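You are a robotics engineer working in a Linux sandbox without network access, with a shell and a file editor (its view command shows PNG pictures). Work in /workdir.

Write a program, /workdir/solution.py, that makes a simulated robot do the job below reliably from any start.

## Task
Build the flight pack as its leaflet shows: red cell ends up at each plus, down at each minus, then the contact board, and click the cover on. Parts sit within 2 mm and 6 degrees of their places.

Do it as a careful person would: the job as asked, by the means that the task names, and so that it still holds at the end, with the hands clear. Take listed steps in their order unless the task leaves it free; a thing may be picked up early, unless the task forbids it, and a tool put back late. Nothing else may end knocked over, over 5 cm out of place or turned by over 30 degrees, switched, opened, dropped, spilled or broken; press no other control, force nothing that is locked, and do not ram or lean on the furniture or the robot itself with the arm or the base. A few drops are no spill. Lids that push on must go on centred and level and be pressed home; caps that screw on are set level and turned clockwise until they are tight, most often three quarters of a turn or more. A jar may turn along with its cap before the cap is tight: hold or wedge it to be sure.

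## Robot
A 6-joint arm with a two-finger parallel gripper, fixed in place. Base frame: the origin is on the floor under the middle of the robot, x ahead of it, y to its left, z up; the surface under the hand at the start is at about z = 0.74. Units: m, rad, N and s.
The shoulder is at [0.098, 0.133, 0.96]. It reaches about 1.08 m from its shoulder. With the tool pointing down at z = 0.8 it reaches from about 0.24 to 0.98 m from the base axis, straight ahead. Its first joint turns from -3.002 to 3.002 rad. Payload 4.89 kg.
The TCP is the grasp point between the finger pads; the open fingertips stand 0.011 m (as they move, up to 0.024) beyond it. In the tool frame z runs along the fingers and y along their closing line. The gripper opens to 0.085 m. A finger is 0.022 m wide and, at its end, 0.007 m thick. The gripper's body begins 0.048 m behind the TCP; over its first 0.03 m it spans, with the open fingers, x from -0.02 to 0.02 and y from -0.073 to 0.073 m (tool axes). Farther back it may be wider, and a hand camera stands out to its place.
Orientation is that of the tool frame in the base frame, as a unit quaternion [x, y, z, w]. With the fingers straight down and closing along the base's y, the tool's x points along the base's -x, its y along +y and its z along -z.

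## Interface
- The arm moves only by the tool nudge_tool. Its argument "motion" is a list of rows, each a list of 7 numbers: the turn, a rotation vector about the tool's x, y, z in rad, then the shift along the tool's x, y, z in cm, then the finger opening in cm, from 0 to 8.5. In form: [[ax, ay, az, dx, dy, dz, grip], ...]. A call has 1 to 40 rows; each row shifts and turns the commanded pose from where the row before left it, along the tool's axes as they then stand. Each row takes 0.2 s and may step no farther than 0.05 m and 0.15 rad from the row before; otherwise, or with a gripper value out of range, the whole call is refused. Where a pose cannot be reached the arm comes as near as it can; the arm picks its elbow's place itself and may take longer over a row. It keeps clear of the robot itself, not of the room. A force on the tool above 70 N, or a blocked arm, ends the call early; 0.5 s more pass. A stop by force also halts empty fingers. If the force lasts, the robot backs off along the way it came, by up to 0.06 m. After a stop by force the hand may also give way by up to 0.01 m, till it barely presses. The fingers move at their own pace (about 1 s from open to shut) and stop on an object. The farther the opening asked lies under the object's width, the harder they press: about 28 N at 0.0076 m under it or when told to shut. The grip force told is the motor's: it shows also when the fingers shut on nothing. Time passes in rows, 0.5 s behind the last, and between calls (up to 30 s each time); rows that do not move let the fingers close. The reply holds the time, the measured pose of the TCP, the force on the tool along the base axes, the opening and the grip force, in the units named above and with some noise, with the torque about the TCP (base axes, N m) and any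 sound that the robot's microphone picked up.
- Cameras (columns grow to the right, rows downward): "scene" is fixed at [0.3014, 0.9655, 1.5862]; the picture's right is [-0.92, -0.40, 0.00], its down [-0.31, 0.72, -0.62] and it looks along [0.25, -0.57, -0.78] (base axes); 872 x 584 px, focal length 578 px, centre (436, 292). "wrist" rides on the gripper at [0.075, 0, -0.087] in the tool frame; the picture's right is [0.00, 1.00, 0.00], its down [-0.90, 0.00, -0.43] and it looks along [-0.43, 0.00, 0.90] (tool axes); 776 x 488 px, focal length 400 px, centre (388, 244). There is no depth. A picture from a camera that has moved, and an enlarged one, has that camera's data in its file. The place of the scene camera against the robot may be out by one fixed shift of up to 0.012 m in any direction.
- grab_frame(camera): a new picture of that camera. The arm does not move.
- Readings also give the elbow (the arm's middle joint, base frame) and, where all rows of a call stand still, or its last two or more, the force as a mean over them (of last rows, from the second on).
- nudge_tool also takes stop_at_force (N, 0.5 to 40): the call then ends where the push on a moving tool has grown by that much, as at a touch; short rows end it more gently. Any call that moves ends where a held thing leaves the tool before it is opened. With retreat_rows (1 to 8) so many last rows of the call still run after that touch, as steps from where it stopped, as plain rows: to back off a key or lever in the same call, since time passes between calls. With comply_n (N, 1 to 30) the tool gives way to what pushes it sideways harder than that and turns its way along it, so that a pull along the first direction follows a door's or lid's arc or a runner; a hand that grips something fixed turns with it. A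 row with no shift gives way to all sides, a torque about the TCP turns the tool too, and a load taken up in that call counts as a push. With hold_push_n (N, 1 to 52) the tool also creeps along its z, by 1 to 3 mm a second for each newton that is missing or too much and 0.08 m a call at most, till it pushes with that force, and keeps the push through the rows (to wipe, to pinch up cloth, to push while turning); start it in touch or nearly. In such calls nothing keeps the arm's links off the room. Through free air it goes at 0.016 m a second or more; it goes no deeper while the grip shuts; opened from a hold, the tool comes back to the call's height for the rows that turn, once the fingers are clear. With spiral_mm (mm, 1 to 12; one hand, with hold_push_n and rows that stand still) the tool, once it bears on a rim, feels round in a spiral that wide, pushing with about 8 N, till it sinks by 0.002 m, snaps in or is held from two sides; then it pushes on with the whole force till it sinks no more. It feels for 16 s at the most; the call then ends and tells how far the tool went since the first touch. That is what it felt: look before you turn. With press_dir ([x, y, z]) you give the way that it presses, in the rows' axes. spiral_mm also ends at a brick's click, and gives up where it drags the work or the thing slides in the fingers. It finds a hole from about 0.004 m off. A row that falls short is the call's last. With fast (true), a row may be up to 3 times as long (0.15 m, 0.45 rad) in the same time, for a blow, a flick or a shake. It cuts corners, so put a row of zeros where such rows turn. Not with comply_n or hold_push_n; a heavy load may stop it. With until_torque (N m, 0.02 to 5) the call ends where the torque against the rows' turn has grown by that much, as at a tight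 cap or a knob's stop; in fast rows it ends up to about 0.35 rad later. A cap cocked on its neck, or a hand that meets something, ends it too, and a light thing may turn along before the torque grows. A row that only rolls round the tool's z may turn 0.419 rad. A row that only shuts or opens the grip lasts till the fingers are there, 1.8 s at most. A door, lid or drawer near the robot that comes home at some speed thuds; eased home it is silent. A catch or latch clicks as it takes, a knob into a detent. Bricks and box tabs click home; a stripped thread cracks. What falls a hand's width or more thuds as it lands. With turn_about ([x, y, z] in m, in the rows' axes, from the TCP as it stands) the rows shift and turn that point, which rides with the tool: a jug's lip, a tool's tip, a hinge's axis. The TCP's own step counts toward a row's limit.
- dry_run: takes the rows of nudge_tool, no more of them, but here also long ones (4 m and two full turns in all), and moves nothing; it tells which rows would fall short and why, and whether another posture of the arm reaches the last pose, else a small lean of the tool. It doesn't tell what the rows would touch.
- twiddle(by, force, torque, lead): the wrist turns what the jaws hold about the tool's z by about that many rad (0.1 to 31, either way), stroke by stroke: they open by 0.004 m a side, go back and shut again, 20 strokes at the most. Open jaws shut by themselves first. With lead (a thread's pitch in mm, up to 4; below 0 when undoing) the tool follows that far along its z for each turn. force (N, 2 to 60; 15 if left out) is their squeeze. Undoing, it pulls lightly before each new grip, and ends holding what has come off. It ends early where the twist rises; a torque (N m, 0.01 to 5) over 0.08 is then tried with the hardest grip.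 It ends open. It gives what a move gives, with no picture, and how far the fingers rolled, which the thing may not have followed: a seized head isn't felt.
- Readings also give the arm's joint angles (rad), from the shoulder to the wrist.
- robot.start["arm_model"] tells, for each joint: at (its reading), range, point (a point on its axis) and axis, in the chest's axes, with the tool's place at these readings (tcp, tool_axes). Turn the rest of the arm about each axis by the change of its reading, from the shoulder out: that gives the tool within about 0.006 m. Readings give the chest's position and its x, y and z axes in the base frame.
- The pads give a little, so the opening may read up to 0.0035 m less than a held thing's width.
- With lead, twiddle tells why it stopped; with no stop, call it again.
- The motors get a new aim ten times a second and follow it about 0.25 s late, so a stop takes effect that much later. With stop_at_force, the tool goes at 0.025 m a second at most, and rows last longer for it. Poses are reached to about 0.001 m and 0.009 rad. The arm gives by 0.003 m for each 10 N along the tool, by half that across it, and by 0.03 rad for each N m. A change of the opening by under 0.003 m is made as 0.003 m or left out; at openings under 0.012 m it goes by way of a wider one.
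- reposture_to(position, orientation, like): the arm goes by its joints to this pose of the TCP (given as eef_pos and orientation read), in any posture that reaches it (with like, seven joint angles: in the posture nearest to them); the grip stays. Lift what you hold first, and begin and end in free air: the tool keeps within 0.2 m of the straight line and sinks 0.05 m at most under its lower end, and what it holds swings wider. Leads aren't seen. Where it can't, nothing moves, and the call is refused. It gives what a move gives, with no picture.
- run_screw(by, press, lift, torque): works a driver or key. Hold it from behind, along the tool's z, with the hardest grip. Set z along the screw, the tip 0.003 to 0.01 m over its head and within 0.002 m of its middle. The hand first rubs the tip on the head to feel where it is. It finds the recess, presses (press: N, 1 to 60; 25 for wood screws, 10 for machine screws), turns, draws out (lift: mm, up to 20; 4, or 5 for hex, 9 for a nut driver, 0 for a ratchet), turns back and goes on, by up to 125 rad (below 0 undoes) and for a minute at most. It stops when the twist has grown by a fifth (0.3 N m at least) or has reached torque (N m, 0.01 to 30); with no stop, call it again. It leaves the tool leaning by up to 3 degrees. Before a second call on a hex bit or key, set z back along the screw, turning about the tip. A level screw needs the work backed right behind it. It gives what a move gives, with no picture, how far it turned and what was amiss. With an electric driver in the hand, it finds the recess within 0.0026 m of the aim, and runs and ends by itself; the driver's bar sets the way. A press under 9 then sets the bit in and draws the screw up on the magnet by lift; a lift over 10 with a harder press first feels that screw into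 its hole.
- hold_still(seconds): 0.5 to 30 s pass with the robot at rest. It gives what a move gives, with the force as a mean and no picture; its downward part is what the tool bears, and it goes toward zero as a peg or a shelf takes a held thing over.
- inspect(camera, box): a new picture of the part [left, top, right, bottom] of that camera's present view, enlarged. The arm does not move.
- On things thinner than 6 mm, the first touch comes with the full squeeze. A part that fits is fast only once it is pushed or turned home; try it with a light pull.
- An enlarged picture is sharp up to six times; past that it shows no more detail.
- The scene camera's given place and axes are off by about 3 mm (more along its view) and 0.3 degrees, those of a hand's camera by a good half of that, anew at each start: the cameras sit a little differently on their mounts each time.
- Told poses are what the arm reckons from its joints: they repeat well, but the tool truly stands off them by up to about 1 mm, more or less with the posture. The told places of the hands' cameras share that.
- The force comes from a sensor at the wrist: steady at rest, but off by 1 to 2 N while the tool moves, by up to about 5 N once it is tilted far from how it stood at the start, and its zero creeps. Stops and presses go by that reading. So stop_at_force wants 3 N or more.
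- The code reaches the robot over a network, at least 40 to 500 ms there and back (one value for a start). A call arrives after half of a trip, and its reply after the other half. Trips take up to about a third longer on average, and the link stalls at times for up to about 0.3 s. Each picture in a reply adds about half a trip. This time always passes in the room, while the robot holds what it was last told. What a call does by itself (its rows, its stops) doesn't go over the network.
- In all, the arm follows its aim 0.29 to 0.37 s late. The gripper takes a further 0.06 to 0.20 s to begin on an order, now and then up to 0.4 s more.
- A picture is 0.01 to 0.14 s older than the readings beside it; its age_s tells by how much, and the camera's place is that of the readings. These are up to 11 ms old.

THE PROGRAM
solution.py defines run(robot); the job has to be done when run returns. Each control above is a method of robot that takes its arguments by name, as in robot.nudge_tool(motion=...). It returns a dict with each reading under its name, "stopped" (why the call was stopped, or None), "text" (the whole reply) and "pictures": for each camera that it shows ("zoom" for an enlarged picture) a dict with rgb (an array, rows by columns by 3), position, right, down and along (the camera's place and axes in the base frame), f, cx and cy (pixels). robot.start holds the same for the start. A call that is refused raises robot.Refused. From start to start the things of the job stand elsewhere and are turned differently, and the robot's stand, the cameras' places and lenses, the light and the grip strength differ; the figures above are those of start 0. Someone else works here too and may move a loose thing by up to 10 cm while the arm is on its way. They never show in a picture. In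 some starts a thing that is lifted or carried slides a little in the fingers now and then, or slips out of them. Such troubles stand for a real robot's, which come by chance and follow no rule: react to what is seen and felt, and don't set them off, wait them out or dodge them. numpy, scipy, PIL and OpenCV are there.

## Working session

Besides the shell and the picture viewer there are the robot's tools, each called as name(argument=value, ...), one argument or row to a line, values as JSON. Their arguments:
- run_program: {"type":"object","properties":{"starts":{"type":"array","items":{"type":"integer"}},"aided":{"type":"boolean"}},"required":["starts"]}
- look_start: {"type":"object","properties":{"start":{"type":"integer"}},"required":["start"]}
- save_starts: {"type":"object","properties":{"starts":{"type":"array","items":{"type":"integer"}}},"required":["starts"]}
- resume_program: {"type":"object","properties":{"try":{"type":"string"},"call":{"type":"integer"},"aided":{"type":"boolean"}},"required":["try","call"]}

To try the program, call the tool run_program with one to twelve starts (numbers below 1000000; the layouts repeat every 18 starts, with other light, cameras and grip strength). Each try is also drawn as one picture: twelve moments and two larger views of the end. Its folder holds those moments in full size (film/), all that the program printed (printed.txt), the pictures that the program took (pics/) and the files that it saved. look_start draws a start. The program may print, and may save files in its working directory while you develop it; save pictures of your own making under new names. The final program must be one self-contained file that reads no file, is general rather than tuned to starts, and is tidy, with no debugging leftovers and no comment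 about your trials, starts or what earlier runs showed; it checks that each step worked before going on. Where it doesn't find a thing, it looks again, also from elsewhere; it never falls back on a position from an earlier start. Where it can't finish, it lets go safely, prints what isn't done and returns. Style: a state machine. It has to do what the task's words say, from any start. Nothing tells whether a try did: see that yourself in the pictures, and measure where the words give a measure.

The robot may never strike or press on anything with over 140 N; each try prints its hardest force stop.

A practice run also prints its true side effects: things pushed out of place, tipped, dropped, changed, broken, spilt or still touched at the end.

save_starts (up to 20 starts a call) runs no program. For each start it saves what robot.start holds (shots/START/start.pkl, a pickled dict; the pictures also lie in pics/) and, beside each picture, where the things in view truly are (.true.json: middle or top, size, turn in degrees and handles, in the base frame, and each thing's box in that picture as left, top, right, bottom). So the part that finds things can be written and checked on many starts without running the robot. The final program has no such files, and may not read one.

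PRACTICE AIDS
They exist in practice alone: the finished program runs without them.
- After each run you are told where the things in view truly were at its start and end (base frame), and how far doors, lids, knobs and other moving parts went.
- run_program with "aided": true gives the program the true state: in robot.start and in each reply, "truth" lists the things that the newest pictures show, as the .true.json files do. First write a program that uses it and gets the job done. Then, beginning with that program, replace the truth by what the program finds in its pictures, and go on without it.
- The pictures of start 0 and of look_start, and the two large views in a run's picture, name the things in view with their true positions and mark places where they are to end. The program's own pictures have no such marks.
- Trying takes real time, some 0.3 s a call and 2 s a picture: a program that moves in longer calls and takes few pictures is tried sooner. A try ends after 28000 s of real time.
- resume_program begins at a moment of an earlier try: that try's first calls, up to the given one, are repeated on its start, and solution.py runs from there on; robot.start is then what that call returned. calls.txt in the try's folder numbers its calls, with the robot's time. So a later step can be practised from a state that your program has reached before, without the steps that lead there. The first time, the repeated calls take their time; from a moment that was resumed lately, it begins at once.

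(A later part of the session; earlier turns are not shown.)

```bash
cd /workdir && cat src/p6_job.py
```

```text
# ---------------------------------------------------------------------------- the job

State = Enum("State", "FIND_CASE CALIBRATE CHECK_PACK SURVEY CHOOSE LOOK_CLOSELY ROLL_CELL GRASP CARRY MEASURE "
                      "INSERT_CELL LAY_BOARD FIT_COVER PRESS_COVER SET_DOWN RECOVER FINISH DONE")

MOST_SETBACKS, MOST_PLANS, MOST_PRESSES, MOST_ROLLS = 25, 90, 3, 4
TOUCH, FEEL, CLICK_PUSH = 6.0, 8.0, 40.0
SQUEEZE = 11 * MM
MOST_CELL_DROP = SOCKET_DEPTH - 11 * MM

# Spots to look at, from the middle of the case, with the tool's yaw and lean in degrees.
SURVEY_ROUNDS = (
    [(-0.07, y, 0, 15) for y in (-0.3, -0.1, 0.1, 0.3)] + [(0.07, y, 0, 0) for y in (0.3, 0.1, -0.1, -0.3)],
    [(x, y, 90, 0) for x, y in ((-0.1, -0.35), (0.12, -0.2), (-0.1, -0.05), (0.12, 0.1), (-0.1, 0.25))],
    [(x, y, -60, 0) for x, y in ((0.1, 0.3), (-0.12, 0.2), (0.1, 0), (-0.12, -0.2), (0.1, -0.35))],
)


class Setback(Exception):
    """A step did not work; the job looks round again and goes on from what it finds."""


def red_up_in(socket):
    """The leaflet's order: pairs of plus and minus in turn, from the thick pin on."""
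    return socket // 2 % 2 == 0


def yaw_of(tool):
    return np.arctan2(-tool.R[0, 1], tool.R[1, 1])


class Job:
    """Each state is a method of the same name that returns the next state."""

    def __init__(self, robot):
        self.robot = robot
        self.arm = Arm(robot)
        self.search = self.search_views()
        self.bench = None
        self.plan = None
        self.purpose = None
        self.holding = False
        self.retried = False
        self.surveyed = False
        self.doubted = False
        self.failed_picks = []
        self.setbacks = self.plans = self.presses = self.rolls = 0
        self.complete = False

    def run(self):
        state = State.FIND_CASE
        while state is not State.DONE:
            try:
                state = getattr(self, state.name.lower())()
            except (Setback, self.robot.Refused) as trouble:
                print(f"{state.name}: {trouble}")
                self.setbacks += 1
                state = State.RECOVER

    # ------------------------------------------------------------------------ helpers

    def travel(self, target):
        if target is None or not self.arm.travel(target):
            raise Setback(f"the hand did not get there ({self.arm.stopped or 'out of reach'})")

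    def look_at(self, target, distance, yaw=0.0, lean=0.0, around=None):
        self.travel(viewpoint(target, distance, yaw, lean) or viewpoint(target, distance, 0.0, lean))
        return self.arm.look(around)

    def look_at_pack(self, distance, yaw=0.0, lean=0.0):
        case = self.bench.case
        return self.look_at(case.p, distance, yaw, lean, box_corners(case, 0, np.array([108, 45, 45]) * MM))

    def gap_fits(self):
        return abs(self.arm.gap - self.plan.width) < 5 * MM

    def still_held(self):
        if not self.gap_fits():
            raise Setback(f"the {self.plan.part.name} is not in the fingers")

    def let_go(self, play=RELEASE_PLAY):
        self.arm.grip(min(FULL_OPENING, self.arm.gap + play))
        self.holding = False
        self.arm.load = np.zeros((0, 3))

    def usual_tool(self):
        """The tool over the case, closing across it, with the camera towards the last sockets."""
        return self.bench.case @ Pose(R=tool_axes(-Y, -Z))

    def wanted(self):
        """The kind of part that goes in next, and for a cell its socket."""
        empty = self.bench.empty_sockets()
        return (Cell, empty[0]) if empty else (Cover if self.bench.in_pack else Board, None)

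    def height_over_goal(self):
        return (self.arm.pose @ self.plan.grip.inverse()).p[2] - self.plan.goal.p[2]

    def hover(self, height, point):
        """Brings a point of the held part exactly over its goal, at a height above it."""
        plan = self.plan
        arrived = self.arm.align((plan.goal @ plan.grip).shifted(height * Z), plan.grip.local(point))
        self.still_held()
        if not arrived:
            raise Setback(f"the {plan.part.name} did not get over its place")
        note("hover", ((self.arm.pose @ plan.grip.inverse()).world(point) - plan.goal.world(point)) / MM, end=" ")

    def bring_down(self, height, entry):
        """Lowers the held part to a height over its goal. If it catches above entry, it feels for the way in."""
        self.arm.lower(self.height_over_goal() - height, TOUCH)
        self.still_held()
        note("lowered", self.height_over_goal() / MM, height / MM, self.arm.force)
        if self.height_over_goal() > entry:
            self.arm.press(FEEL, spiral_mm=4)
            self.still_held()
            note("SPIRAL", self.height_over_goal() / MM, self.arm.stopped)
            if self.height_over_goal() > entry:
                raise Setback(f"the {self.plan.part.name} did not go into its place")
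            self.arm.move(self.arm.pose.shifted(MM * Z))

    # ------------------------------------------------------------------------ finding the pack

    def search_views(self):
        yield View(self.robot.start["pictures"]["scene"], Camera())
        for x, y in ((0.6, 0.35), (0.55, 0.0), (0.5, 0.6), (0.55, -0.35), (0.75, 0.3), (0.4, 0.25)):
            pose = viewpoint(np.array([x, y, BENCH_Z]), 0.45, 0.0)
            if pose and self.arm.travel(pose):
                yield View(self.robot.grab_frame(camera="wrist")["pictures"]["wrist"], Camera())
                yield View(self.robot.grab_frame(camera="scene")["pictures"]["scene"], Camera())

    def find_case(self):
        self.arm.opening = 0.0
        self.bench = None
        for view in self.search:
            case = match_case(view)
            if case:
                self.bench = Bench(case)
                return State.CALIBRATE
        print("The case was not found.")
        return State.FINISH

    def calibrate(self):
        """Measures the case and the wrist camera's mount together, and reads the marks."""
        bench, outline = self.bench, case_outline(range(len(SOCKETS)))
        views = [self.look_at_pack(0.24)]
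        bench.case = match_case(views[0])
        if bench.case is None:
            return State.FIND_CASE
        views += [self.look_at_pack(0.17, yaw * DEG) for yaw in (90, -90)]
        bench.case, support = fit_outline(views, outline, bench.case, [5, 5, 0, 0, 0, 3, 1.5, 1.5, 2.5, .3, .3, .3],
                                          [6, 4, 2, 1, 1], self.arm.camera)
        for yaw, lean in ((0, 30), (-40, 35), (40, 35)):
            case = by_marks(self.look_at_pack(0.22, yaw * DEG, lean * DEG), bench.case)
            if case and support > 0.5:
                bench.case, bench.measured = case, True
                note("case", case.p / MM, support)
                return State.SURVEY
        return State.FIND_CASE

    def check_pack(self):
        """Looks at what sits in the pack, and at where the case now stands in its nest."""
        bench = self.bench
        view = self.look_at_pack(0.21)
        if not bench.empty_sockets():
            offset = self.offset_in_pack(Cover, view)
            if offset is not None and np.linalg.norm(offset[:2]) < 2 * MM and offset[2] < 5 * MM:
                clicked = "snap" in self.arm.sounds
                if not clicked and self.presses < MOST_PRESSES:
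                    return State.PRESS_COVER
                self.complete = offset[2] < (2 if clicked else 0.6) * MM
                if self.complete:
                    return State.FINISH
            offset = self.offset_in_pack(Board, view)
            if offset is not None and np.linalg.norm(offset[:2]) < 2 * MM and offset[2] < 2 * MM:
                bench.in_pack = [Board(bench.case @ Board.in_pack)]
                return State.CHOOSE
        self.read_sockets(view)
        bench.case = self.refit_case(view)
        note("case", bench.case.p[:2] / MM, len(bench.seated))
        return State.CHOOSE

    def offset_in_pack(self, kind, view):
        """How far the board or the cover is seen from its place in the pack, or None."""
        place = self.bench.case @ kind.in_pack
        pose, support = kind(place).refit([view])
        if support > 0.3: note(kind.name, support, place.local(pose.p) / MM, turn_vector(place.R.T @ pose.R) / DEG)
        return place.local(pose.p) if support > 0.6 and pose.offset_from(place)[1] < 3.5 * DEG else None

    def read_sockets(self, view):
        """Notes which sockets hold a cell, and which way up. A socket that is hidden keeps its state."""
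        bench = self.bench
        for socket in range(len(SOCKETS)):
            cell = red_end_forward([view], bench.seat(socket, True))
            top = standing_cell_outline(np.sign(cell.R[2, 2]) * (SOCKET_DEPTH + 8 * MM))
            filled = fit_outline([view], top, cell, [0.6, 0.6, 0.5, 0, 0, 0], [2, 1.5]).support
            rim = fit_outline([view], lambda eye: [socket_rim(socket)], bench.case, [0.6, 0.6, 0, 0, 0, 0], [2, 1.5])
            if max(filled, rim.support) < 0.68: note("  socket", socket, filled, rim.support)
            if filled > 0.55:
                bench.seated[socket] = bool(cell.R[2, 2] > 0)
            elif rim.support > 0.55:
                bench.seated.pop(socket, None)

    def refit_case(self, view):
        bench = self.bench
        for solid in bench.pack_solids() + [solid for part in bench.loose for solid in part.solids()
                                            if solid[:, 2].max() > bench.case.p[2]]:
            view.hide(solid)
        case, support = fit_outline([view], case_outline(bench.empty_sockets()), bench.case,
                                    [0.5, 0.5, 0, 0, 0, 0.3], [2.5, 1.5, 1])
        return case if support > 0.5 else bench.case

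    def survey(self):
        """Finds the loose parts, with more rounds of pictures while any of them is missing."""
        bench, views = self.bench, []
        self.arm.opening = 0.0
        for spots in SURVEY_ROUNDS:
            for x, y, yaw, lean in spots:
                target = np.array([bench.case.p[0] + x, bench.case.p[1] + y, BENCH_Z])
                views.append(self.look_at(target, 0.42, yaw * DEG, lean * DEG))
            cells = find_cells(views, bench.case, bench.seated_cells()) if bench.empty_sockets() else []
            cells = [cell for cell in cells if not bench.take_as_seated(cell)]
            board = None if bench.in_pack else find_board(views, bench.case)
            cover = find_cover(views, bench.case)
            bench.loose = [kind(pose) for kind, poses in ((Cell, cells), (Board, [board]), (Cover, [cover]))
                           for pose in poses if pose]
            note("survey", len(cells), sum(not stands(c) for c in cells), bool(board), bool(cover))
            if len(cells) >= len(bench.empty_sockets()) and (board or bench.in_pack) and cover:
                break
        bench.map_floor(views)
        self.surveyed = True
        return State.CHOOSE

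    # ------------------------------------------------------------------------ taking a part

    def plan_for(self, part, grips, goals, most_drop, low_things):
        def untried(grip):
            offsets = [(part.pose @ grip).offset_from(failed) for failed in self.failed_picks]
            return not any(distance < 6 * MM and angle < 20 * DEG for distance, angle in offsets)

        return plan_transfer(self.bench.terrain(part, low_things), part,
                             [(cost, grip) for cost, grip in grips if untried(grip)],
                             goals, most_drop, self.usual_tool())

    def plan_to_pack(self, part, low_things=True):
        kind, socket = self.wanted()
        if kind is not Cell:
            return self.plan_for(part, part.grips(), [self.bench.case @ kind.in_pack], 0, low_things)
        red_up = red_up_in(socket)
        return self.plan_for(part, part.grips(1 if red_up else -1), Cell.spins(self.bench.seat(socket, red_up)),
                             MOST_CELL_DROP, low_things)

    def plan_to_lay_down(self, cell, low_things=True):
        """A way to lay a cell on a free spot, turned so that it can be taken to the pack from there."""
        grips = [*cell.grips(1), *cell.grips(-1)] if stands(cell.pose) else [*cell.grips(), *cell.grips_by_ends()]
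        for spot in self.bench.free_spots():
            onward = [self.plan_to_pack(Cell(cell_at(spot + CELL_RADIUS * Z, heading(yaw * DEG))))
                      for yaw in range(0, 360, 30)]
            for then in sorted(filter(None, onward), key=lambda plan: plan.cost)[:4]:
                plan = self.plan_for(cell, grips, Cell.spins(then.part.pose), 4 * MM, low_things)
                if plan:
                    return plan
        return None

    def options(self):
        """The ways to go on, best first: each a purpose, a planner and the parts to try it on."""
        bench = self.bench
        kind, socket = self.wanted()
        parts = [part for part in bench.loose if isinstance(part, kind)]
        parts = list(filter(bench.on_pack, parts)) or parts
        if kind is Cell:
            lying = [cell for cell in parts if not stands(cell.pose)]
            ready = [cell for cell in parts if stands(cell.pose) and (cell.pose.R[2, 2] > 0) == red_up_in(socket)]
            ways = [(State.INSERT_CELL, self.plan_to_pack, ready), (State.INSERT_CELL, self.plan_to_pack, lying),
                    (State.SET_DOWN, self.plan_to_lay_down, lying or ready or parts)]
        else:
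            lying, ways = [], [(State.LAY_BOARD if kind is Board else State.FIT_COVER, self.plan_to_pack, parts)]
        yield from ways
        if self.surveyed:
            if self.rolls < MOST_ROLLS:
                yield State.ROLL_CELL, partial(plan_roll, bench, near=self.usual_tool()), lying
            for purpose, planner, parts in ways:
                yield purpose, partial(planner, low_things=False), parts

    def choose(self):
        """Picks the next part and a way to take it: straight to the pack if there is one."""
        bench = self.bench
        self.plans += 1
        if self.plans > MOST_PLANS or any(up != red_up_in(socket) for socket, up in bench.seated.items()):
            return State.FINISH
        for self.purpose, planner, parts in self.options():
            plans = list(filter(None, map(planner, parts)))
            if plans:
                self.plan = min(plans, key=lambda plan: plan.cost + np.linalg.norm(plan.part.pose.p - bench.case.p))
                note("PLAN", self.purpose.name, self.wanted()[1], getattr(planner, 'keywords', {}).get('low_things', ''), self.plan.part.pose.p, self.plan.part.pose.R[:, 2], self.plan.cost, self.plan.drop, (self.plan.part.pose @ self.plan.grip).R[:, 2])
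                return State.LOOK_CLOSELY
        if not self.surveyed:
            return State.SURVEY
        if self.failed_picks:
            self.failed_picks = []
            return State.CHOOSE
        print(f"No {self.wanted()[0].name} was found that the hand can take.")
        return State.FINISH

    def look_closely(self):
        """Measures the part from nearby, and makes sure that nothing round it has been moved."""
        part, grip = self.plan.part, self.plan.grip
        self.arm.opening = self.plan.width and self.plan.width + GRASP_PLAY
        yaw = yaw_of(part.pose @ grip)
        steps = (0,) if isinstance(part, Cell) and stands(part.pose) else (-0.05, 0.05)
        views = [self.look_at(part.pose.p + step * heading(yaw + np.pi / 2), 0.2, yaw) for step in steps]
        pose, support = part.refit(views)
        note("  close", support, (pose.p - part.pose.p) / MM, end=" ")
        if support < 0.5:
            raise Setback(f"the {part.name} is not where it was")
        if not self.doubted and any(self.bench.changed_near(view, part.pose.p) for view in views):
            self.doubted = True
            raise Setback(f"something has come to stand near the {part.name}")
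        distance, angle = pose.offset_from(part.pose)
        part.pose = pose
        if distance > 4 * MM or angle > 6 * DEG:
            return State.CHOOSE
        return State.ROLL_CELL if self.purpose is State.ROLL_CELL else State.GRASP

    def roll_cell(self):
        """Rolls a hemmed-in cell a little way into the open; the fingertips go twice as far as it does."""
        arm, plan = self.arm, self.plan
        tool = plan.part.pose @ plan.grip
        self.rolls += 1
        self.travel(arm.raised(tool))
        arrived = arm.move(tool.shifted(-4 * MM * Z), 5 * MM, stop_at_force=TOUCH)
        note("roll", (arm.pose.p - tool.p) / MM, (plan.goal.p - plan.part.pose.p) / MM)
        if arrived or arm.pose.p[2] > tool.p[2] + 6 * MM:
            raise Setback("the fingertips did not come down on the cell")
        arm.press(TOUCH, slide=2 * (plan.goal.p - plan.part.pose.p) * (1, 1, 0))
        note("rolled", (arm.pose.p - tool.p) / MM, arm.force)
        return State.SURVEY

    def grasp(self):
        arm, part = self.arm, self.plan.part
        tool = part.pose @ self.plan.grip
        self.surveyed = self.doubted = self.retried = False
        self.travel(arm.raised(tool))
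        self.failed_picks.append(tool)
        if not arm.move(tool, 5 * MM, stop_at_force=TOUCH) and arm.pose.offset_from(tool)[0] > 3 * MM:
            raise Setback(f"the fingers met something on the way to the {part.name}")
        arm.grip(self.plan.width - SQUEEZE)
        note("grip", arm.gap / MM, arm.force)
        self.still_held()
        self.failed_picks.pop()
        self.holding, self.rolls = True, 0
        self.bench.loose.remove(part)
        self.plan = self.plan._replace(grip=part.pose.inverse() @ arm.pose)
        arm.load = self.plan.grip.local(np.concatenate(part.shape))
        return State.CARRY

    def carry(self):
        arrived = self.arm.travel(self.arm.raised(self.plan.goal @ self.plan.grip))
        self.still_held()
        if not arrived:
            raise Setback(f"the {self.plan.part.name} did not get to its place")
        return State.MEASURE

    def measure(self):
        """Finds how the part sits in the fingers, and fits the rest of the plan to that."""
        arm, plan = self.arm, self.plan
        view = arm.look(arm.pose.world(np.concatenate([arm.load + 12 * MM * corner for corner in CORNERS])))
        pose, support = plan.part.fit_in_hand(view, plan.grip)
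        grip = pose.inverse() @ view.tool
        change = plan.grip @ grip.inverse()
        note("  held", support, change.p / MM, turn_vector(change.R) / DEG, end=" ")
        if support < 0.45:
            raise Setback(f"the {plan.part.name} can't be made out in the fingers")
        arm.load = grip.local(np.concatenate(plan.part.shape))
        self.plan = plan._replace(grip=grip)
        return self.purpose

    # ------------------------------------------------------------------------ putting parts in

    def insert_cell(self):
        arm, plan = self.arm, self.plan
        option = best_goal(self.bench.terrain(), plan.part, plan.grip, Cell.spins(plan.goal), MOST_CELL_DROP, arm.pose)
        if option is None:
            raise Setback("the cell sits too askew in the fingers")
        self.plan = plan._replace(goal=option[1], drop=option[2] + MM)
        self.travel(arm.raised(self.plan.goal @ plan.grip))
        self.hover(SOCKET_DEPTH + 4 * MM, -np.sign(plan.goal.R[2, 2]) * CELL_HALF * Z)
        self.bring_down(self.plan.drop, max(self.plan.drop + 3 * MM, 28 * MM))
        self.let_go()
        return State.CHECK_PACK

    def lay_board(self):
        self.hover(PIN_TOP - SEATED_TOP + 6 * MM, np.zeros(3))
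        self.bring_down(-3 * MM, 4 * MM)
        self.let_go()
        return State.CHECK_PACK

    def fit_cover(self):
        self.arm.sounds, self.presses = "", 0
        self.hover(PIN_TOP - LEDGE_Z + 4 * MM, -COVER_HEIGHT * Z)
        self.bring_down(-3 * MM, 5 * MM)
        self.let_go(12 * MM)
        return State.CHECK_PACK

    def press_cover(self):
        """Presses with shut fingertips: first on the cover's middle, later on one end or the other."""
        arm = self.arm
        along = (0, 45, -45)[self.presses] * MM
        self.presses += 1
        tips = self.bench.case.world(Cover.in_pack.p + along * X)
        arm.opening = 0.0
        self.travel(Pose(tips + (tip_depth(0.0) + 12 * MM) * Z, self.usual_tool().R))
        if arm.lower(18 * MM, TOUCH):
            raise Setback("the fingertips did not meet the cover")
        arm.press(CLICK_PUSH)
        note("pressed", (arm.pose.p[2] - tips[2] - tip_depth(0.0)) / MM, arm.force, arm.sounds)
        return State.CHECK_PACK

    def set_down(self):
        """Lowers the held part on to the bench till it touches, and lets go."""
        arm, plan = self.arm, self.plan
        arm.travel((plan.goal @ plan.grip).shifted(30 * MM * Z))
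        arm.lower(self.height_over_goal() + MM, TOUCH)
        note("set down", self.height_over_goal() / MM, arm.force)
        self.still_held()
        self.let_go(12 * MM)
        plan.part.pose = at_rest(plan.goal) if isinstance(plan.part, Cell) else plan.goal
        self.bench.loose.append(plan.part)
        return State.CHOOSE

    # ------------------------------------------------------------------------ troubles and the end

    def recover(self):
        """A part that is still held gets one more try, then it is put aside. Else all is looked at anew."""
        bench, plan = self.bench, self.plan
        if self.holding and self.gap_fits() and self.setbacks < 2 * MOST_SETBACKS:
            if not self.retried and self.setbacks < MOST_SETBACKS:
                self.retried = True
                return State.CARRY
            option = best_goal(bench.terrain(), plan.part, plan.grip, plan.part.rests(next(bench.free_spots())),
                               4 * MM, self.arm.pose)
            self.plan = plan._replace(goal=option[1] if option else plan.part.pose)
            return State.SET_DOWN
        if self.setbacks >= MOST_SETBACKS:
            return State.FINISH
        if self.arm.opening < self.arm.gap - 2 * MM or self.holding:
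            self.let_go()
        if bench is None or not bench.measured:
            return State.FIND_CASE
        bench.loose, self.surveyed = [], False
        return State.CHECK_PACK

    def finish(self):
        """Takes the hand clear and tells what is done."""
        try:
            self.let_go()
            self.arm.travel(self.arm.raised(self.arm.aim).shifted(0.08 * Z))
        except self.robot.Refused as refusal:
            print(f"The hand could not be taken clear: {refusal}")
        seated = self.bench.seated if self.bench else {}
        wrong = sum(seated.get(socket) != red_up_in(socket) for socket in range(len(SOCKETS)))
        left = [f"{wrong} of the cells"] * bool(wrong) + ["the contact board"] * (not (seated and self.bench.in_pack))
        print("The pack is built." if self.complete else f"Not done: {', '.join([*left, 'the cover'])}.")
        return State.DONE


def note(*values, end="\n"):
    print(*[np.round(v, 3 if np.abs(v).max() < 1 else 1) if isinstance(v, (float, np.ndarray)) else v for v in values], end=end)


def run(robot):
    Job(robot).run()
```

```bash
cd /workdir && cat src/p4_arm.py src/p5_world.py
```

```text
# ---------------------------------------------------------------------------- the arm

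DOWN = np.diag([-1.0, 1.0, -1.0])
SHOULDER = np.array([0.06, 0, 0.96])
SHOULDER_OFFSET, WRIST_LINK, HAND_LENGTH = 0.134, 0.1, 0.242
FULL_OPENING = 85 * MM
FINGER_HALF = 11 * MM
TRAVEL_Z = BENCH_Z + 0.125
CARRY_Z = BENCH_Z + 0.1
GIVE = 0.3 * MM
CALIBRATION_VIEWS = 4

# Angles of a tool pose (base turn, pitch, side lean, roll) and the arm's first wrist joint.
Posture = namedtuple("Posture", "angles wrist stretch")


def posture(pose):
    centre = pose.p - HAND_LENGTH * pose.R[:, 2] - SHOULDER
    radius = max(np.hypot(centre[0], centre[1]), SHOULDER_OFFSET)
    base = np.arctan2(centre[1], centre[0]) - np.arcsin(SHOULDER_OFFSET / radius)
    lateral = heading(base + np.pi / 2)
    wrist = centre - WRIST_LINK * unit(np.cross(pose.R[:, 2], lateral)) - SHOULDER_OFFSET * lateral
    angles = Rotation.from_matrix(turn(-base * Z) @ pose.R @ DOWN).as_euler("YXZ")
    return Posture(np.array([base, *angles]), SHOULDER + wrist, np.linalg.norm(wrist))


def reachable(pose):
    (_, pitch, side, roll), wrist, stretch = posture(pose)
    return (0.25 < stretch < 0.8 and abs(pitch) < 75 * DEG and abs(side) < 66 * DEG and abs(roll) < 2.9
            and wrist[2] > BENCH_Z + 0.17)


def between(start, end, step):
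    """Poses from start to end, on a straight line, that keep the wrist's roll within its range."""
    first, last = posture(start).angles, posture(end).angles
    count = int(max(np.linalg.norm(end.p - start.p) / step, np.abs(last - first).sum() / 0.14)) + 1
    for share in np.arange(1, count + 1) / count:
        base, *angles = first + share * (last - first)
        yield Pose(start.p + share * (end.p - start.p),
                   turn(base * Z) @ Rotation.from_euler("YXZ", angles).as_matrix() @ DOWN)


def tip_depth(gap):
    """How far the fingertips stand beyond the TCP at an opening."""
    return (0.94 * np.sqrt(58 ** 2 - (gap / MM / 2 - 4.5) ** 2) - 30.2) * MM


def hand_parts(gap):
    """The hand as convex parts, each given by eight corners in the tool's frame; fingers first."""
    def part(x, near_y, near_z, far_y, far_z):
        ends = {-1: (far_y, far_z), 1: (near_y, near_z)}
        return np.array([[x[int(i > 0)], ends[k][0][int(j > 0)], ends[k][1]] for i, j, k in CORNERS]) * MM

    def block(x, y, z):
        return part(x, y, z[1], y, z[0])

    inner, tip = gap / MM / 2, tip_depth(gap) / MM
    finger = [block((-11, 11), (inner, inner + 7.5), (tip - 38, tip)),
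              block((-7, 7), (inner + 7, inner + 14), (tip - 38, tip - 6)),
              part((-11, 11), (inner + 2, inner + 14), tip - 35, (inner, inner + 24), tip - 45),
              part((-14, 14), (inner, inner + 32), tip - 44, (inner, 73), -72)]
    body = [block((-20, 20), (-73, 73), (-100, -70)),
            block((-20, 20), (-43, 43), (-70, -48)),
            block((-45, 45), (-45, 45), (-290, -95)),
            block((38, 101), (-21, 21), (-122, -78)),
            block((-61, -37), (-17, 17), (-121, -83))]
    return finger + [corners * (1, -1, 1) for corners in finger] + body


FINGER_PARTS = 8


def skin(corners, spacing):
    """Points all over the faces of a part with eight corners."""
    counts = [int(np.linalg.norm(corners[i] - corners[0]) / spacing) + 2 for i in (4, 2, 1)]
    shares = np.array(list(product(*(np.linspace(-1, 1, count) for count in counts))))
    shares = shares[np.abs(shares).max(axis=1) == 1]
    return np.prod(1 + shares[:, None] * CORNERS, axis=2) / 8 @ corners


@lru_cache(maxsize=None)
def hand_points(gap):
    return np.concatenate([skin(corners, 6 * MM if index < FINGER_PARTS else 16 * MM)
                           for index, corners in enumerate(hand_parts(gap))])


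def viewpoint(target, distance, yaw, lean=0.0):
    """A tool pose from which the wrist camera has the target in open view, or None.

    The tool leans away from the robot by lean, or by more where the arm's reach asks for it.
    """
    outward = unit((target - SHOULDER) * (1, 1, 0))
    sight = WRIST_MOUNT.world(distance * unit([0, -0.22, 1]))
    for angle in np.arange(lean, 50 * DEG, 5 * DEG):
        axes = turn(angle * np.cross(outward, Z)) @ turn(yaw * Z) @ DOWN
        pose = Pose(target - axes @ sight, axes)
        if reachable(pose):
            return pose
    return None


class Arm:
    """Moves the tool in the base frame and takes wrist pictures.

    aim is the commanded pose, pose the measured one, and load the corners of what is held,
    in the tool's frame.
    """

    def __init__(self, robot):
        self.robot = robot
        self.camera = Camera()
        self.camera_offsets = []
        self.opening = FULL_OPENING
        self.load = np.zeros((0, 3))
        self.sounds = ""
        self.take_readings(robot.start)
        self.aim = self.pose

    def take_readings(self, reply):
        self.pose = Pose(reply["eef_pos"], Rotation.from_quat(reply["orientation"]).as_matrix())
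        self.gap = reply["finger_gap"]
        self.force = np.array(reply["wrist_force"])
        self.stopped = reply["stopped"]
        self.sounds += str(reply.get("heard") or "")

    def follow(self, path, **guards):
        """Runs through the poses of a path; tells whether it got to the end without a stop."""
        for first in range(0, len(path), 40):
            rows = []
            for pose in path[first:first + 40]:
                step = self.aim.inverse() @ pose
                rows.append([*turn_vector(step.R).tolist(), *(100 * step.p).tolist(), 100 * self.opening])
                self.aim = pose
            self.take_readings(self.robot.nudge_tool(motion=rows, **guards))
            distance, angle = self.aim.offset_from(self.pose)
            if self.stopped or distance > 12 * MM or angle > 5 * DEG:
                self.aim = self.pose
                return False
        self.keep_aim_close()
        return True

    def keep_aim_close(self):
        """The arm takes its aim in coarse steps, so the reckoned aim is tied to the measured pose."""
        self.aim = Pose(self.pose.p + np.clip(self.aim.p - self.pose.p, -0.6 * MM, 0.6 * MM),
                        turn(np.clip(turn_vector(self.aim.R @ self.pose.R.T), -0.005, 0.005)) @ self.pose.R)

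    def move(self, target, step=0.04, **guards):
        return self.follow(list(between(self.aim, target, step)), **guards)

    def raised(self, pose):
        """The pose lifted as far as it takes for hand and load to pass over everything on the bench."""
        body = np.concatenate([*hand_parts(self.opening), self.load])
        level = CARRY_Z if len(self.load) else TRAVEL_Z
        return pose.shifted(Z * max(0, level - pose.world(body)[:, 2].min()))

    def travel(self, target):
        """Straight up, across, and straight down to the target."""
        start, end = self.raised(self.aim), self.raised(target)
        path = [self.raised(pose) for pose in between(start, end, 0.04)]
        if start.p[2] > self.aim.p[2] + MM:
            path = [*between(self.aim, start, 0.025), start, *path]
        if end.p[2] > target.p[2] + MM:
            path = [*path, end, *between(end, target, 0.025)]
        return self.follow(path)

    def align(self, target, point):
        """Moves to the target so that a point of the tool's frame ends as near as it can to its place."""
        place = target.world(point)
        arrived = self.move(target, 0.015)
        for _ in range(3):
            twist = turn_vector(target.R @ self.pose.R.T)
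            twist[np.abs(twist) < 0.0055] = 0
            shift = place - Pose(self.pose.p, turn(twist) @ self.pose.R).world(point)
            shift[np.abs(shift) < (0.55 * MM, 0.55 * MM, 2 * MM)] = 0
            if not arrived or not (twist.any() or shift.any()):
                break
            arrived = self.follow([Pose(self.aim.p + shift, turn(twist) @ self.aim.R)])
        return arrived

    def lower(self, depth, force):
        """Sinks straight down, and stops early where the push has grown by force."""
        return self.move(self.aim.shifted(-depth * Z), 5 * MM, stop_at_force=force)

    def press(self, force, slide=(0, 0, 0), **options):
        """Pushes straight down with a force from where the tool is in touch, and slides along meanwhile."""
        rows = [[0, 0, 0, *(100 * (slide @ self.aim.R) / 10).tolist(), 100 * self.opening]] * 10
        self.take_readings(self.robot.nudge_tool(motion=rows, hold_push_n=force,
                                                 press_dir=(-Z @ self.aim.R).tolist(), **options))
        self.aim = self.pose.shifted(-GIVE * max(0.0, self.force[2]) * Z)

    def grip(self, opening):
        self.opening = opening
        self.follow([self.aim])

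    def look(self, points=None):
        """A wrist picture, enlarged around the given points, with the fingers masked out."""
        if points is None:
            picture = self.robot.grab_frame(camera="wrist")["pictures"]["wrist"]
        else:
            picture = self.robot.inspect(camera="wrist", box=self.box_around(points))["pictures"]["zoom"]
        view = View(picture, self.camera)
        nominal = self.pose @ WRIST_MOUNT
        self.camera_offsets.append([*(view.told.p - nominal.p), *turn_vector(view.told.R @ nominal.R.T)])
        if len(self.camera_offsets) <= CALIBRATION_VIEWS:
            offset = np.mean(self.camera_offsets, axis=0)
            self.camera.told_shift, self.camera.told_turn = offset[:3], turn(offset[3:])
        for corners in hand_parts(self.gap)[:FINGER_PARTS]:
            view.hide(view.tool.world(corners), int(view.focal * 0.015))
        return view

    def box_around(self, points):
        lens = self.robot.start["pictures"]["wrist"]
        local = (self.pose @ WRIST_MOUNT).local(points)
        pixels = local[:, :2] / np.maximum(local[:, 2:], 0.01) * lens["f"] + (lens["cx"], lens["cy"])
        size = np.array(lens["rgb"].shape[1::-1])
        low = np.clip(pixels.min(axis=0) - 15, 0, size - 100)
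        high = np.clip(pixels.max(axis=0) + 15, low + 100, size)
        return [int(value) for value in (*low, *high)]


# ---------------------------------------------------------------------------- the loose parts

def tool_axes(closing, forward):
    return np.stack([np.cross(closing, forward), closing, forward], axis=1)


class Part:
    """A loose part. Its grips are tool poses in its own frame, each with a cost."""

    def __init__(self, pose):
        self.pose = pose

    def solids(self):
        return [self.pose.world(corners) for corners in self.shape]

    def refit(self, views):
        return fit_outline(views, self.outline, self.pose, [3, 3, 2, 2, 2, 3], [5, 3, 2, 1.5])

    def fit_in_hand(self, view, grip):
        """The part's pose in the fingers, where it may have slid along the pads or turned between them."""
        def outline(eye):
            return [Edge(grip.local(edge.points), edge.along @ grip.R, edge.falling @ grip.R, edge.tint)
                    for edge in self.outline(grip.world(eye))]

        def fit_from(sunk, angle):
            guess = view.tool.shifted(-sunk * MM * Z).nudged([0, 0, 0, 0, angle * DEG, 0])
            pose, support = fit_outline([view], outline, guess, [3, 0.4, 4, 0.6, 4, 0.6], [5, 3, 2, 1, 1])
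            return Fit(pose @ grip.inverse(), support)

        as_taken = fit_from(0, 0)
        slid = max((fit_from(*slide) for slide in product((0, 5, 10, 15), (0, -7, 7, -14, 14))),
                   key=lambda fit: fit.support)
        return slid if slid.support > as_taken.support + 0.1 else as_taken

    def rests(self, spot):
        """Poses in which it can be put aside, given a free spot of bench: back where it came from."""
        return [self.pose]

    def width_along(self, closing):
        return self.width

    def grip_at(self, tips, closing, forward):
        return Pose(tips - tip_depth(self.width_along(closing)) * forward, tool_axes(closing, forward))


class Cell(Part):
    name = "cell"
    shape = [cell_hull(Pose())]
    outline = staticmethod(cell_outline)

    def refit(self, views):
        slack = [3, 3, 0.5, 0, 0, 0] if stands(self.pose) else [3, 3, 3, 4, 4, 0]
        return fit_cell(views, red_end_forward(views, self.pose), slack, [5, 3, 2, 1.5])

    def width_along(self, closing):
        return 2 * (CELL_HALF if abs(closing[2]) > 0.7 else CELL_RADIUS)

    def grips(self, end=0):
        """Grips from the end that is to be on top (1: the red one), or across the middle (0)."""
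        up = Z * (end or 1)
        slants = (0, 12, 20, 30, 45, 55) if end else (90, 75, 105, 60, 120)
        for spin, slant, side in product(range(0, 360, 15), np.array(slants) * DEG, (1, -1)):
            closing = heading(spin * DEG)
            across = np.cross(closing, up)
            forward = across * np.sin(slant) - up * np.cos(slant)
            lean = np.arccos(np.clip(-(self.pose.R @ forward)[2], -1, 1))
            if lean > 56 * DEG or (slant == 0 and side < 0):
                continue
            cost = (lean ** 2 + bool(end) * slant ** 2) / (35 * DEG) ** 2 + 5 * abs((self.pose.R @ closing)[2])
            depths = (20, 15, 27) if end else (35, 25, 45)
            for (rank, depth), shallow in product(enumerate(depths), (0, 1) if slant > 40 * DEG else (0,)):
                past_axis = max(0, 8 * MM - FINGER_HALF * abs(np.cos(slant))) - 2.5 * MM * shallow
                grip = self.grip_at((CELL_HALF - depth * MM) * up + past_axis * across, side * closing, forward)
                seen_end_on = abs(unit(grip.world(WRIST_MOUNT.p))[2]) > np.cos(20 * DEG)
                yield cost + 0.5 * rank + shallow + 4 * seen_end_on, grip

    def grips_by_ends(self):
        """Grips along the axis of a lying cell, which need no room at its sides."""
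        down = unit(-self.pose.R[2] * (1, 1, 0))
        for slant, side in product(np.array([0, -12, 12, -24, 24]) * DEG, (1, -1)):
            forward = turn(slant * Z) @ down
            past_axis = 7.5 * MM - FINGER_HALF * abs(np.sin(slant))
            yield 6 + (slant / (15 * DEG)) ** 2, self.grip_at(past_axis * forward, side * Z, forward)

    @staticmethod
    def spins(pose):
        return [pose.nudged([0, 0, 0, 0, 0, spin * DEG]) for spin in range(0, 360, 15)]

    def rests(self, spot):
        lying = [cell_at(spot + CELL_RADIUS * Z, heading(yaw * DEG)) for yaw in range(0, 360, 45)]
        standing = [cell_at(spot + CELL_HALF * Z, end * Z) for end in (1, -1)]
        return [pose for rest in lying + standing for pose in self.spins(rest)]


class Board(Part):
    name = "contact board"
    width = 2 * BLOCK[1][0]
    shape = [box_corners(Pose(), -BOARD_THICKNESS / 2 * Z, [*BOARD_HALF, BOARD_THICKNESS / 2]),
             box_corners(Pose(), *BLOCK), box_corners(Pose(), *PLUG)]
    in_pack = Pose((SEATED_TOP + BOARD_THICKNESS) * Z)
    outline = staticmethod(board_outline)

    def grips(self):
        """Grips on the ends of the black block, which leave both holes in the camera's view."""
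        for slant, side in product(np.arange(-30, 31, 6) * DEG, (1, -1)):
            tips = (2 * MM + FINGER_HALF * abs(np.sin(slant))) * Z
            yield (slant / (15 * DEG)) ** 2, self.grip_at(tips, side * X, turn(slant * X) @ -Z)


class Cover(Part):
    name = "cover"
    width = 2 * COVER_HALF[1]
    shape = [box_corners(Pose(), -COVER_HEIGHT / 2 * Z, [*COVER_HALF, COVER_HEIGHT / 2])]
    in_pack = Pose((LEDGE_Z + COVER_HEIGHT) * Z)
    outline = staticmethod(cover_outline)

    def grips(self):
        for slant, along, side in product((0, -12, 12, -24, 24), range(-60, 61, 15), (1, -1)):
            yield (abs(slant) / 6 + abs(along) / 10,
                   self.grip_at(np.array([along, 0, -20]) * MM, side * Y, turn(slant * DEG * Y) @ -Z))


# ---------------------------------------------------------------------------- the bench

def disc(radius):
    size = 2 * int(round(radius / MM)) + 1
    return cv2.getStructuringElement(cv2.MORPH_ELLIPSE, (size, size))


class Terrain:
    """Heights over the patch of bench, in millimetre squares."""

    def __init__(self, corner, heights):
        self.corner, self.heights = corner, heights
        self.widened = {}

    def squares(self, points):
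        return np.round((points[..., :2] - self.corner) / MM).astype(np.int32)

    def at(self, image, points):
        index = np.clip(self.squares(points), 0, np.array(image.shape) - 1)
        return image[index[..., 0], index[..., 1]]

    def with_solids(self, solids):
        tops = np.zeros_like(self.heights)
        for corners in sorted(solids, key=lambda corners: corners[:, 2].max()):
            cv2.fillConvexPoly(tops, cv2.convexHull(self.squares(corners)[:, ::-1].copy()), corners[:, 2].max())
        return Terrain(self.corner, np.maximum(self.heights, tops))

    def lift_needed(self, points, margin):
        """How far the points must rise to clear everything that lies within margin to their sides."""
        if margin not in self.widened:
            self.widened[margin] = cv2.dilate(self.heights, disc(margin))
        return (self.at(self.widened[margin], points) - points[:, 2]).max() + 1.5 * MM


class Bench:
    """What is known to stand on the bench and to sit in the pack."""

    LOW_THINGS = 26 * MM
    LEAFLET_SLOPE = 2.0

    def __init__(self, case):
        self.case = case
        self.measured = False
        self.seated = {}
        self.in_pack = []
        self.loose = []
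        self.grid = self.bare = self.floor = self.fixed_floor = None

    def seat(self, socket, red_up):
        return cell_at(self.case.world(SOCKETS[socket] + (SEATED_TOP - CELL_HALF) * Z), Z if red_up else -Z)

    def seated_cells(self):
        return [self.seat(socket, red_up) for socket, red_up in self.seated.items()]

    def take_as_seated(self, cell):
        """Notes a cell that was found at the bottom of a socket; tells whether it was."""
        for socket in self.empty_sockets():
            if stands(cell) and np.linalg.norm(cell.p - self.seat(socket, True).p) < 2.5 * MM:
                self.seated[socket] = bool(cell.R[2, 2] > 0)
                return True
        return False

    def empty_sockets(self):
        return [socket for socket in range(len(SOCKETS)) if socket not in self.seated]

    def on_pack(self, part):
        """Whether a loose part lies on the case or sticks out of it."""
        points = self.case.local(np.concatenate(part.solids()))
        hulls = [cv2.convexHull(np.float32(corners[:, :2] / MM)) for corners in (points, CORNERS * [*STEP_HALF, 0])]
        return points[:, 2].max() > 0 and cv2.intersectConvexConvex(*hulls)[0] > 20

    def pack_solids(self):
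        pins = [box_corners(self.case, [side * PIN_X, 0, 0], [4 * MM, 4 * MM, PIN_TOP]) for side in (-1, 1)]
        parts = [solid for part in self.in_pack for solid in part.solids()]
        return pins + parts + [cell_hull(cell) for cell in self.seated_cells()]

    def solids(self, without=None):
        case = box_corners(self.case, -CASE_HEIGHT / 2 * Z, [*CASE_HALF, CASE_HEIGHT / 2])
        return [case, *self.pack_solids(),
                *(solid for part in self.loose if part is not without for solid in part.solids())]

    def map_floor(self, views):
        """Where no picture shows bare bench there stands a known part, a low thing or the leaflet."""
        self.grid = grid = patch_grid(self.case, BENCH_Z, MM)
        bare = np.zeros(grid.shape[:2], bool)
        for view in views:
            likeness, seen = view.sample(cv2.erode(bench_likeness(view), disc(MM)), grid)
            bare |= seen & (likeness > 0.5)
        bare = cv2.morphologyEx(bare.astype(np.uint8), cv2.MORPH_OPEN, disc(2 * MM))
        on_bench = np.zeros_like(bare)
        cv2.fillConvexPoly(on_bench, cv2.convexHull(cv2.findNonZero(bare)), 1)
        flat = Terrain(grid[0, 0, :2], np.zeros(bare.shape, np.float32))
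        known = flat.with_solids([solid for part in self.loose for solid in part.solids()]).heights > 0
        covered = (1 - bare) & (1 - cv2.dilate(known.astype(np.uint8), disc(7 * MM)))
        behind = covered * (grid[..., 0] > self.case.p[0] + 0.12)
        leaflet = cv2.dilate(cv2.morphologyEx(behind, cv2.MORPH_OPEN, np.ones((90, 90))), np.ones((21, 61)))
        slope = (BENCH_Z + self.LEAFLET_SLOPE * MM * np.cumsum(leaflet, axis=0)).astype(np.float32)
        low = cv2.morphologyEx(covered & on_bench, cv2.MORPH_OPEN, disc(2 * MM))
        self.bare = (1 - covered) & on_bench
        self.fixed_floor = Terrain(flat.corner, slope)
        self.floor = Terrain(flat.corner, np.maximum(slope, np.float32(BENCH_Z + self.LOW_THINGS * low)))

    def terrain(self, without=None, low_things=True):
        return (self.floor if low_things else self.fixed_floor).with_solids(self.solids(without))

    def free_spots(self):
        """Points of bare bench within easy reach, the roomiest first."""
        free = self.bare & (self.terrain().heights < BENCH_Z + MM)
        room = cv2.distanceTransform(np.pad(free, 1), cv2.DIST_L2, 5)[1:-1, 1:-1] * MM
        reach = np.linalg.norm((self.grid - SHOULDER)[..., :2], axis=-1)
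        room -= np.maximum(reach - 0.72, 0) / 2 + np.maximum(0.48 - reach, 0)
        for _ in range(4):
            spot = self.grid[np.unravel_index(room.argmax(), room.shape)]
            room[np.linalg.norm(self.grid - spot, axis=-1) < 0.08] = -1
            yield spot

    def changed_near(self, view, point):
        """Whether a picture shows something on the bench near a point where it was bare."""
        spots = plane_grid(point[0] + np.array([-0.08, 0.08]), point[1] + np.array([-0.08, 0.08]), BENCH_Z, 3 * MM)
        strange = 1 - bench_likeness(view)
        for solid in self.solids():
            strange[view.silhouette(solid, 10)] = 0
        values, seen = view.sample(strange, spots)
        was_bare = self.floor.at(cv2.erode(self.bare, disc(20 * MM)), spots) > 0
        return (seen & was_bare & (values > 0.7)).sum() > 25


# ---------------------------------------------------------------------------- planning

# goal is where the part is to rest, and drop how far above that the fingers have to let it go.
Plan = namedtuple("Plan", "part grip width goal drop cost")

SIDE_MARGINS = ((7 * MM, 0), (4 * MM, 1), (2 * MM, 3))
GRASP_PLAY, RELEASE_PLAY = 14 * MM, 7 * MM


def reachable_from_above(pose):
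    return reachable(pose) and reachable(pose.shifted(0.11 * Z))


def best_goal(terrain, part, grip, goals, most_drop, near):
    """The cost, goal and drop at which the hand gets lowest, with a turn close to the tool pose near."""
    points = hand_points(part.width_along(grip.R[:, 1]) + RELEASE_PLAY)
    options = []
    for goal in goals:
        tool = goal @ grip
        drop = max(0.0, terrain.lift_needed(tool.world(points), 2 * MM))
        if drop <= most_drop and reachable_from_above(tool):
            options.append((drop / (20 * MM) + 0.5 * tool.offset_from(near)[1], goal, drop))
    return min(options, key=lambda option: option[0], default=None)


def plan_transfer(terrain, part, grips, goals, most_drop, near):
    """The cheapest grip that is clear and within reach both at the part and at a goal, or None."""
    picks = []
    for cost, grip in grips:
        tool, width = part.pose @ grip, part.width_along(grip.R[:, 1])
        hand = tool.world(np.concatenate([hand_points(width + GRASP_PLAY), hand_points(width)]))
        crowding = next((extra for margin, extra in SIDE_MARGINS if terrain.lift_needed(hand, margin) <= 0), None)
        if crowding is not None and reachable_from_above(tool):
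            picks.append((cost + crowding + 0.1 * tool.offset_from(near)[1], grip, width))
    plans = []
    for cost, grip, width in sorted(picks, key=lambda pick: pick[0])[:60]:
        option = best_goal(terrain, part, grip, goals, most_drop, near)
        if option:
            plans.append(Plan(part, grip, width, option[1], option[2], cost + 0.3 * option[0]))
        if len(plans) == 4:
            break
    return min(plans, key=lambda plan: plan.cost, default=None)


def plan_roll(bench, cell, near):
    """A way to roll a cell that lies on the bench to its freer side under the shut fingertips, or None."""
    pose, terrain = cell.pose, bench.terrain(cell)
    if abs(pose.p[2] - BENCH_Z - CELL_RADIUS) > 2 * MM:
        return None

    def blocked(way):
        strip = plane_grid((12 * MM, 42 * MM), (-CELL_HALF, CELL_HALF), 0, 2 * MM).reshape(-1, 3)
        taken = terrain.at(terrain.heights, pose.p + strip @ np.array([way, pose.R[:, 2], Z])) > BENCH_Z + MM
        return (taken / strip[:, 0]).sum()

    way = min((pose.R[:, 1], -pose.R[:, 1]), key=blocked)
    tall_things = bench.terrain(cell, low_things=False)
    plans = []
    for behind, slant, side in product(np.array([8, 4, 0, -3]) * MM, np.arange(-30, 31, 15) * DEG, (1, -1)):
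        forward = turn(slant * way) @ -Z
        tool = Pose(pose.p + CELL_RADIUS * Z - behind * way - tip_depth(0.0) * forward,
                    tool_axes(side * np.cross(forward, way), forward))
        rolled = (behind + 8 * MM) * way
        hand = np.concatenate([tool.shifted(share * rolled).world(hand_points(0.0)) for share in (0, 1, 2)])
        if tall_things.lift_needed(hand, 2 * MM) < 4 * MM and reachable_from_above(tool):
            cost = 2 * abs(slant) - behind / (8 * MM) + 0.1 * tool.offset_from(near)[1]
            plans.append(Plan(cell, pose.inverse() @ tool, 0.0, pose.shifted(rolled), 0.0, cost))
    return min(plans, key=lambda plan: plan.cost, default=None)
```

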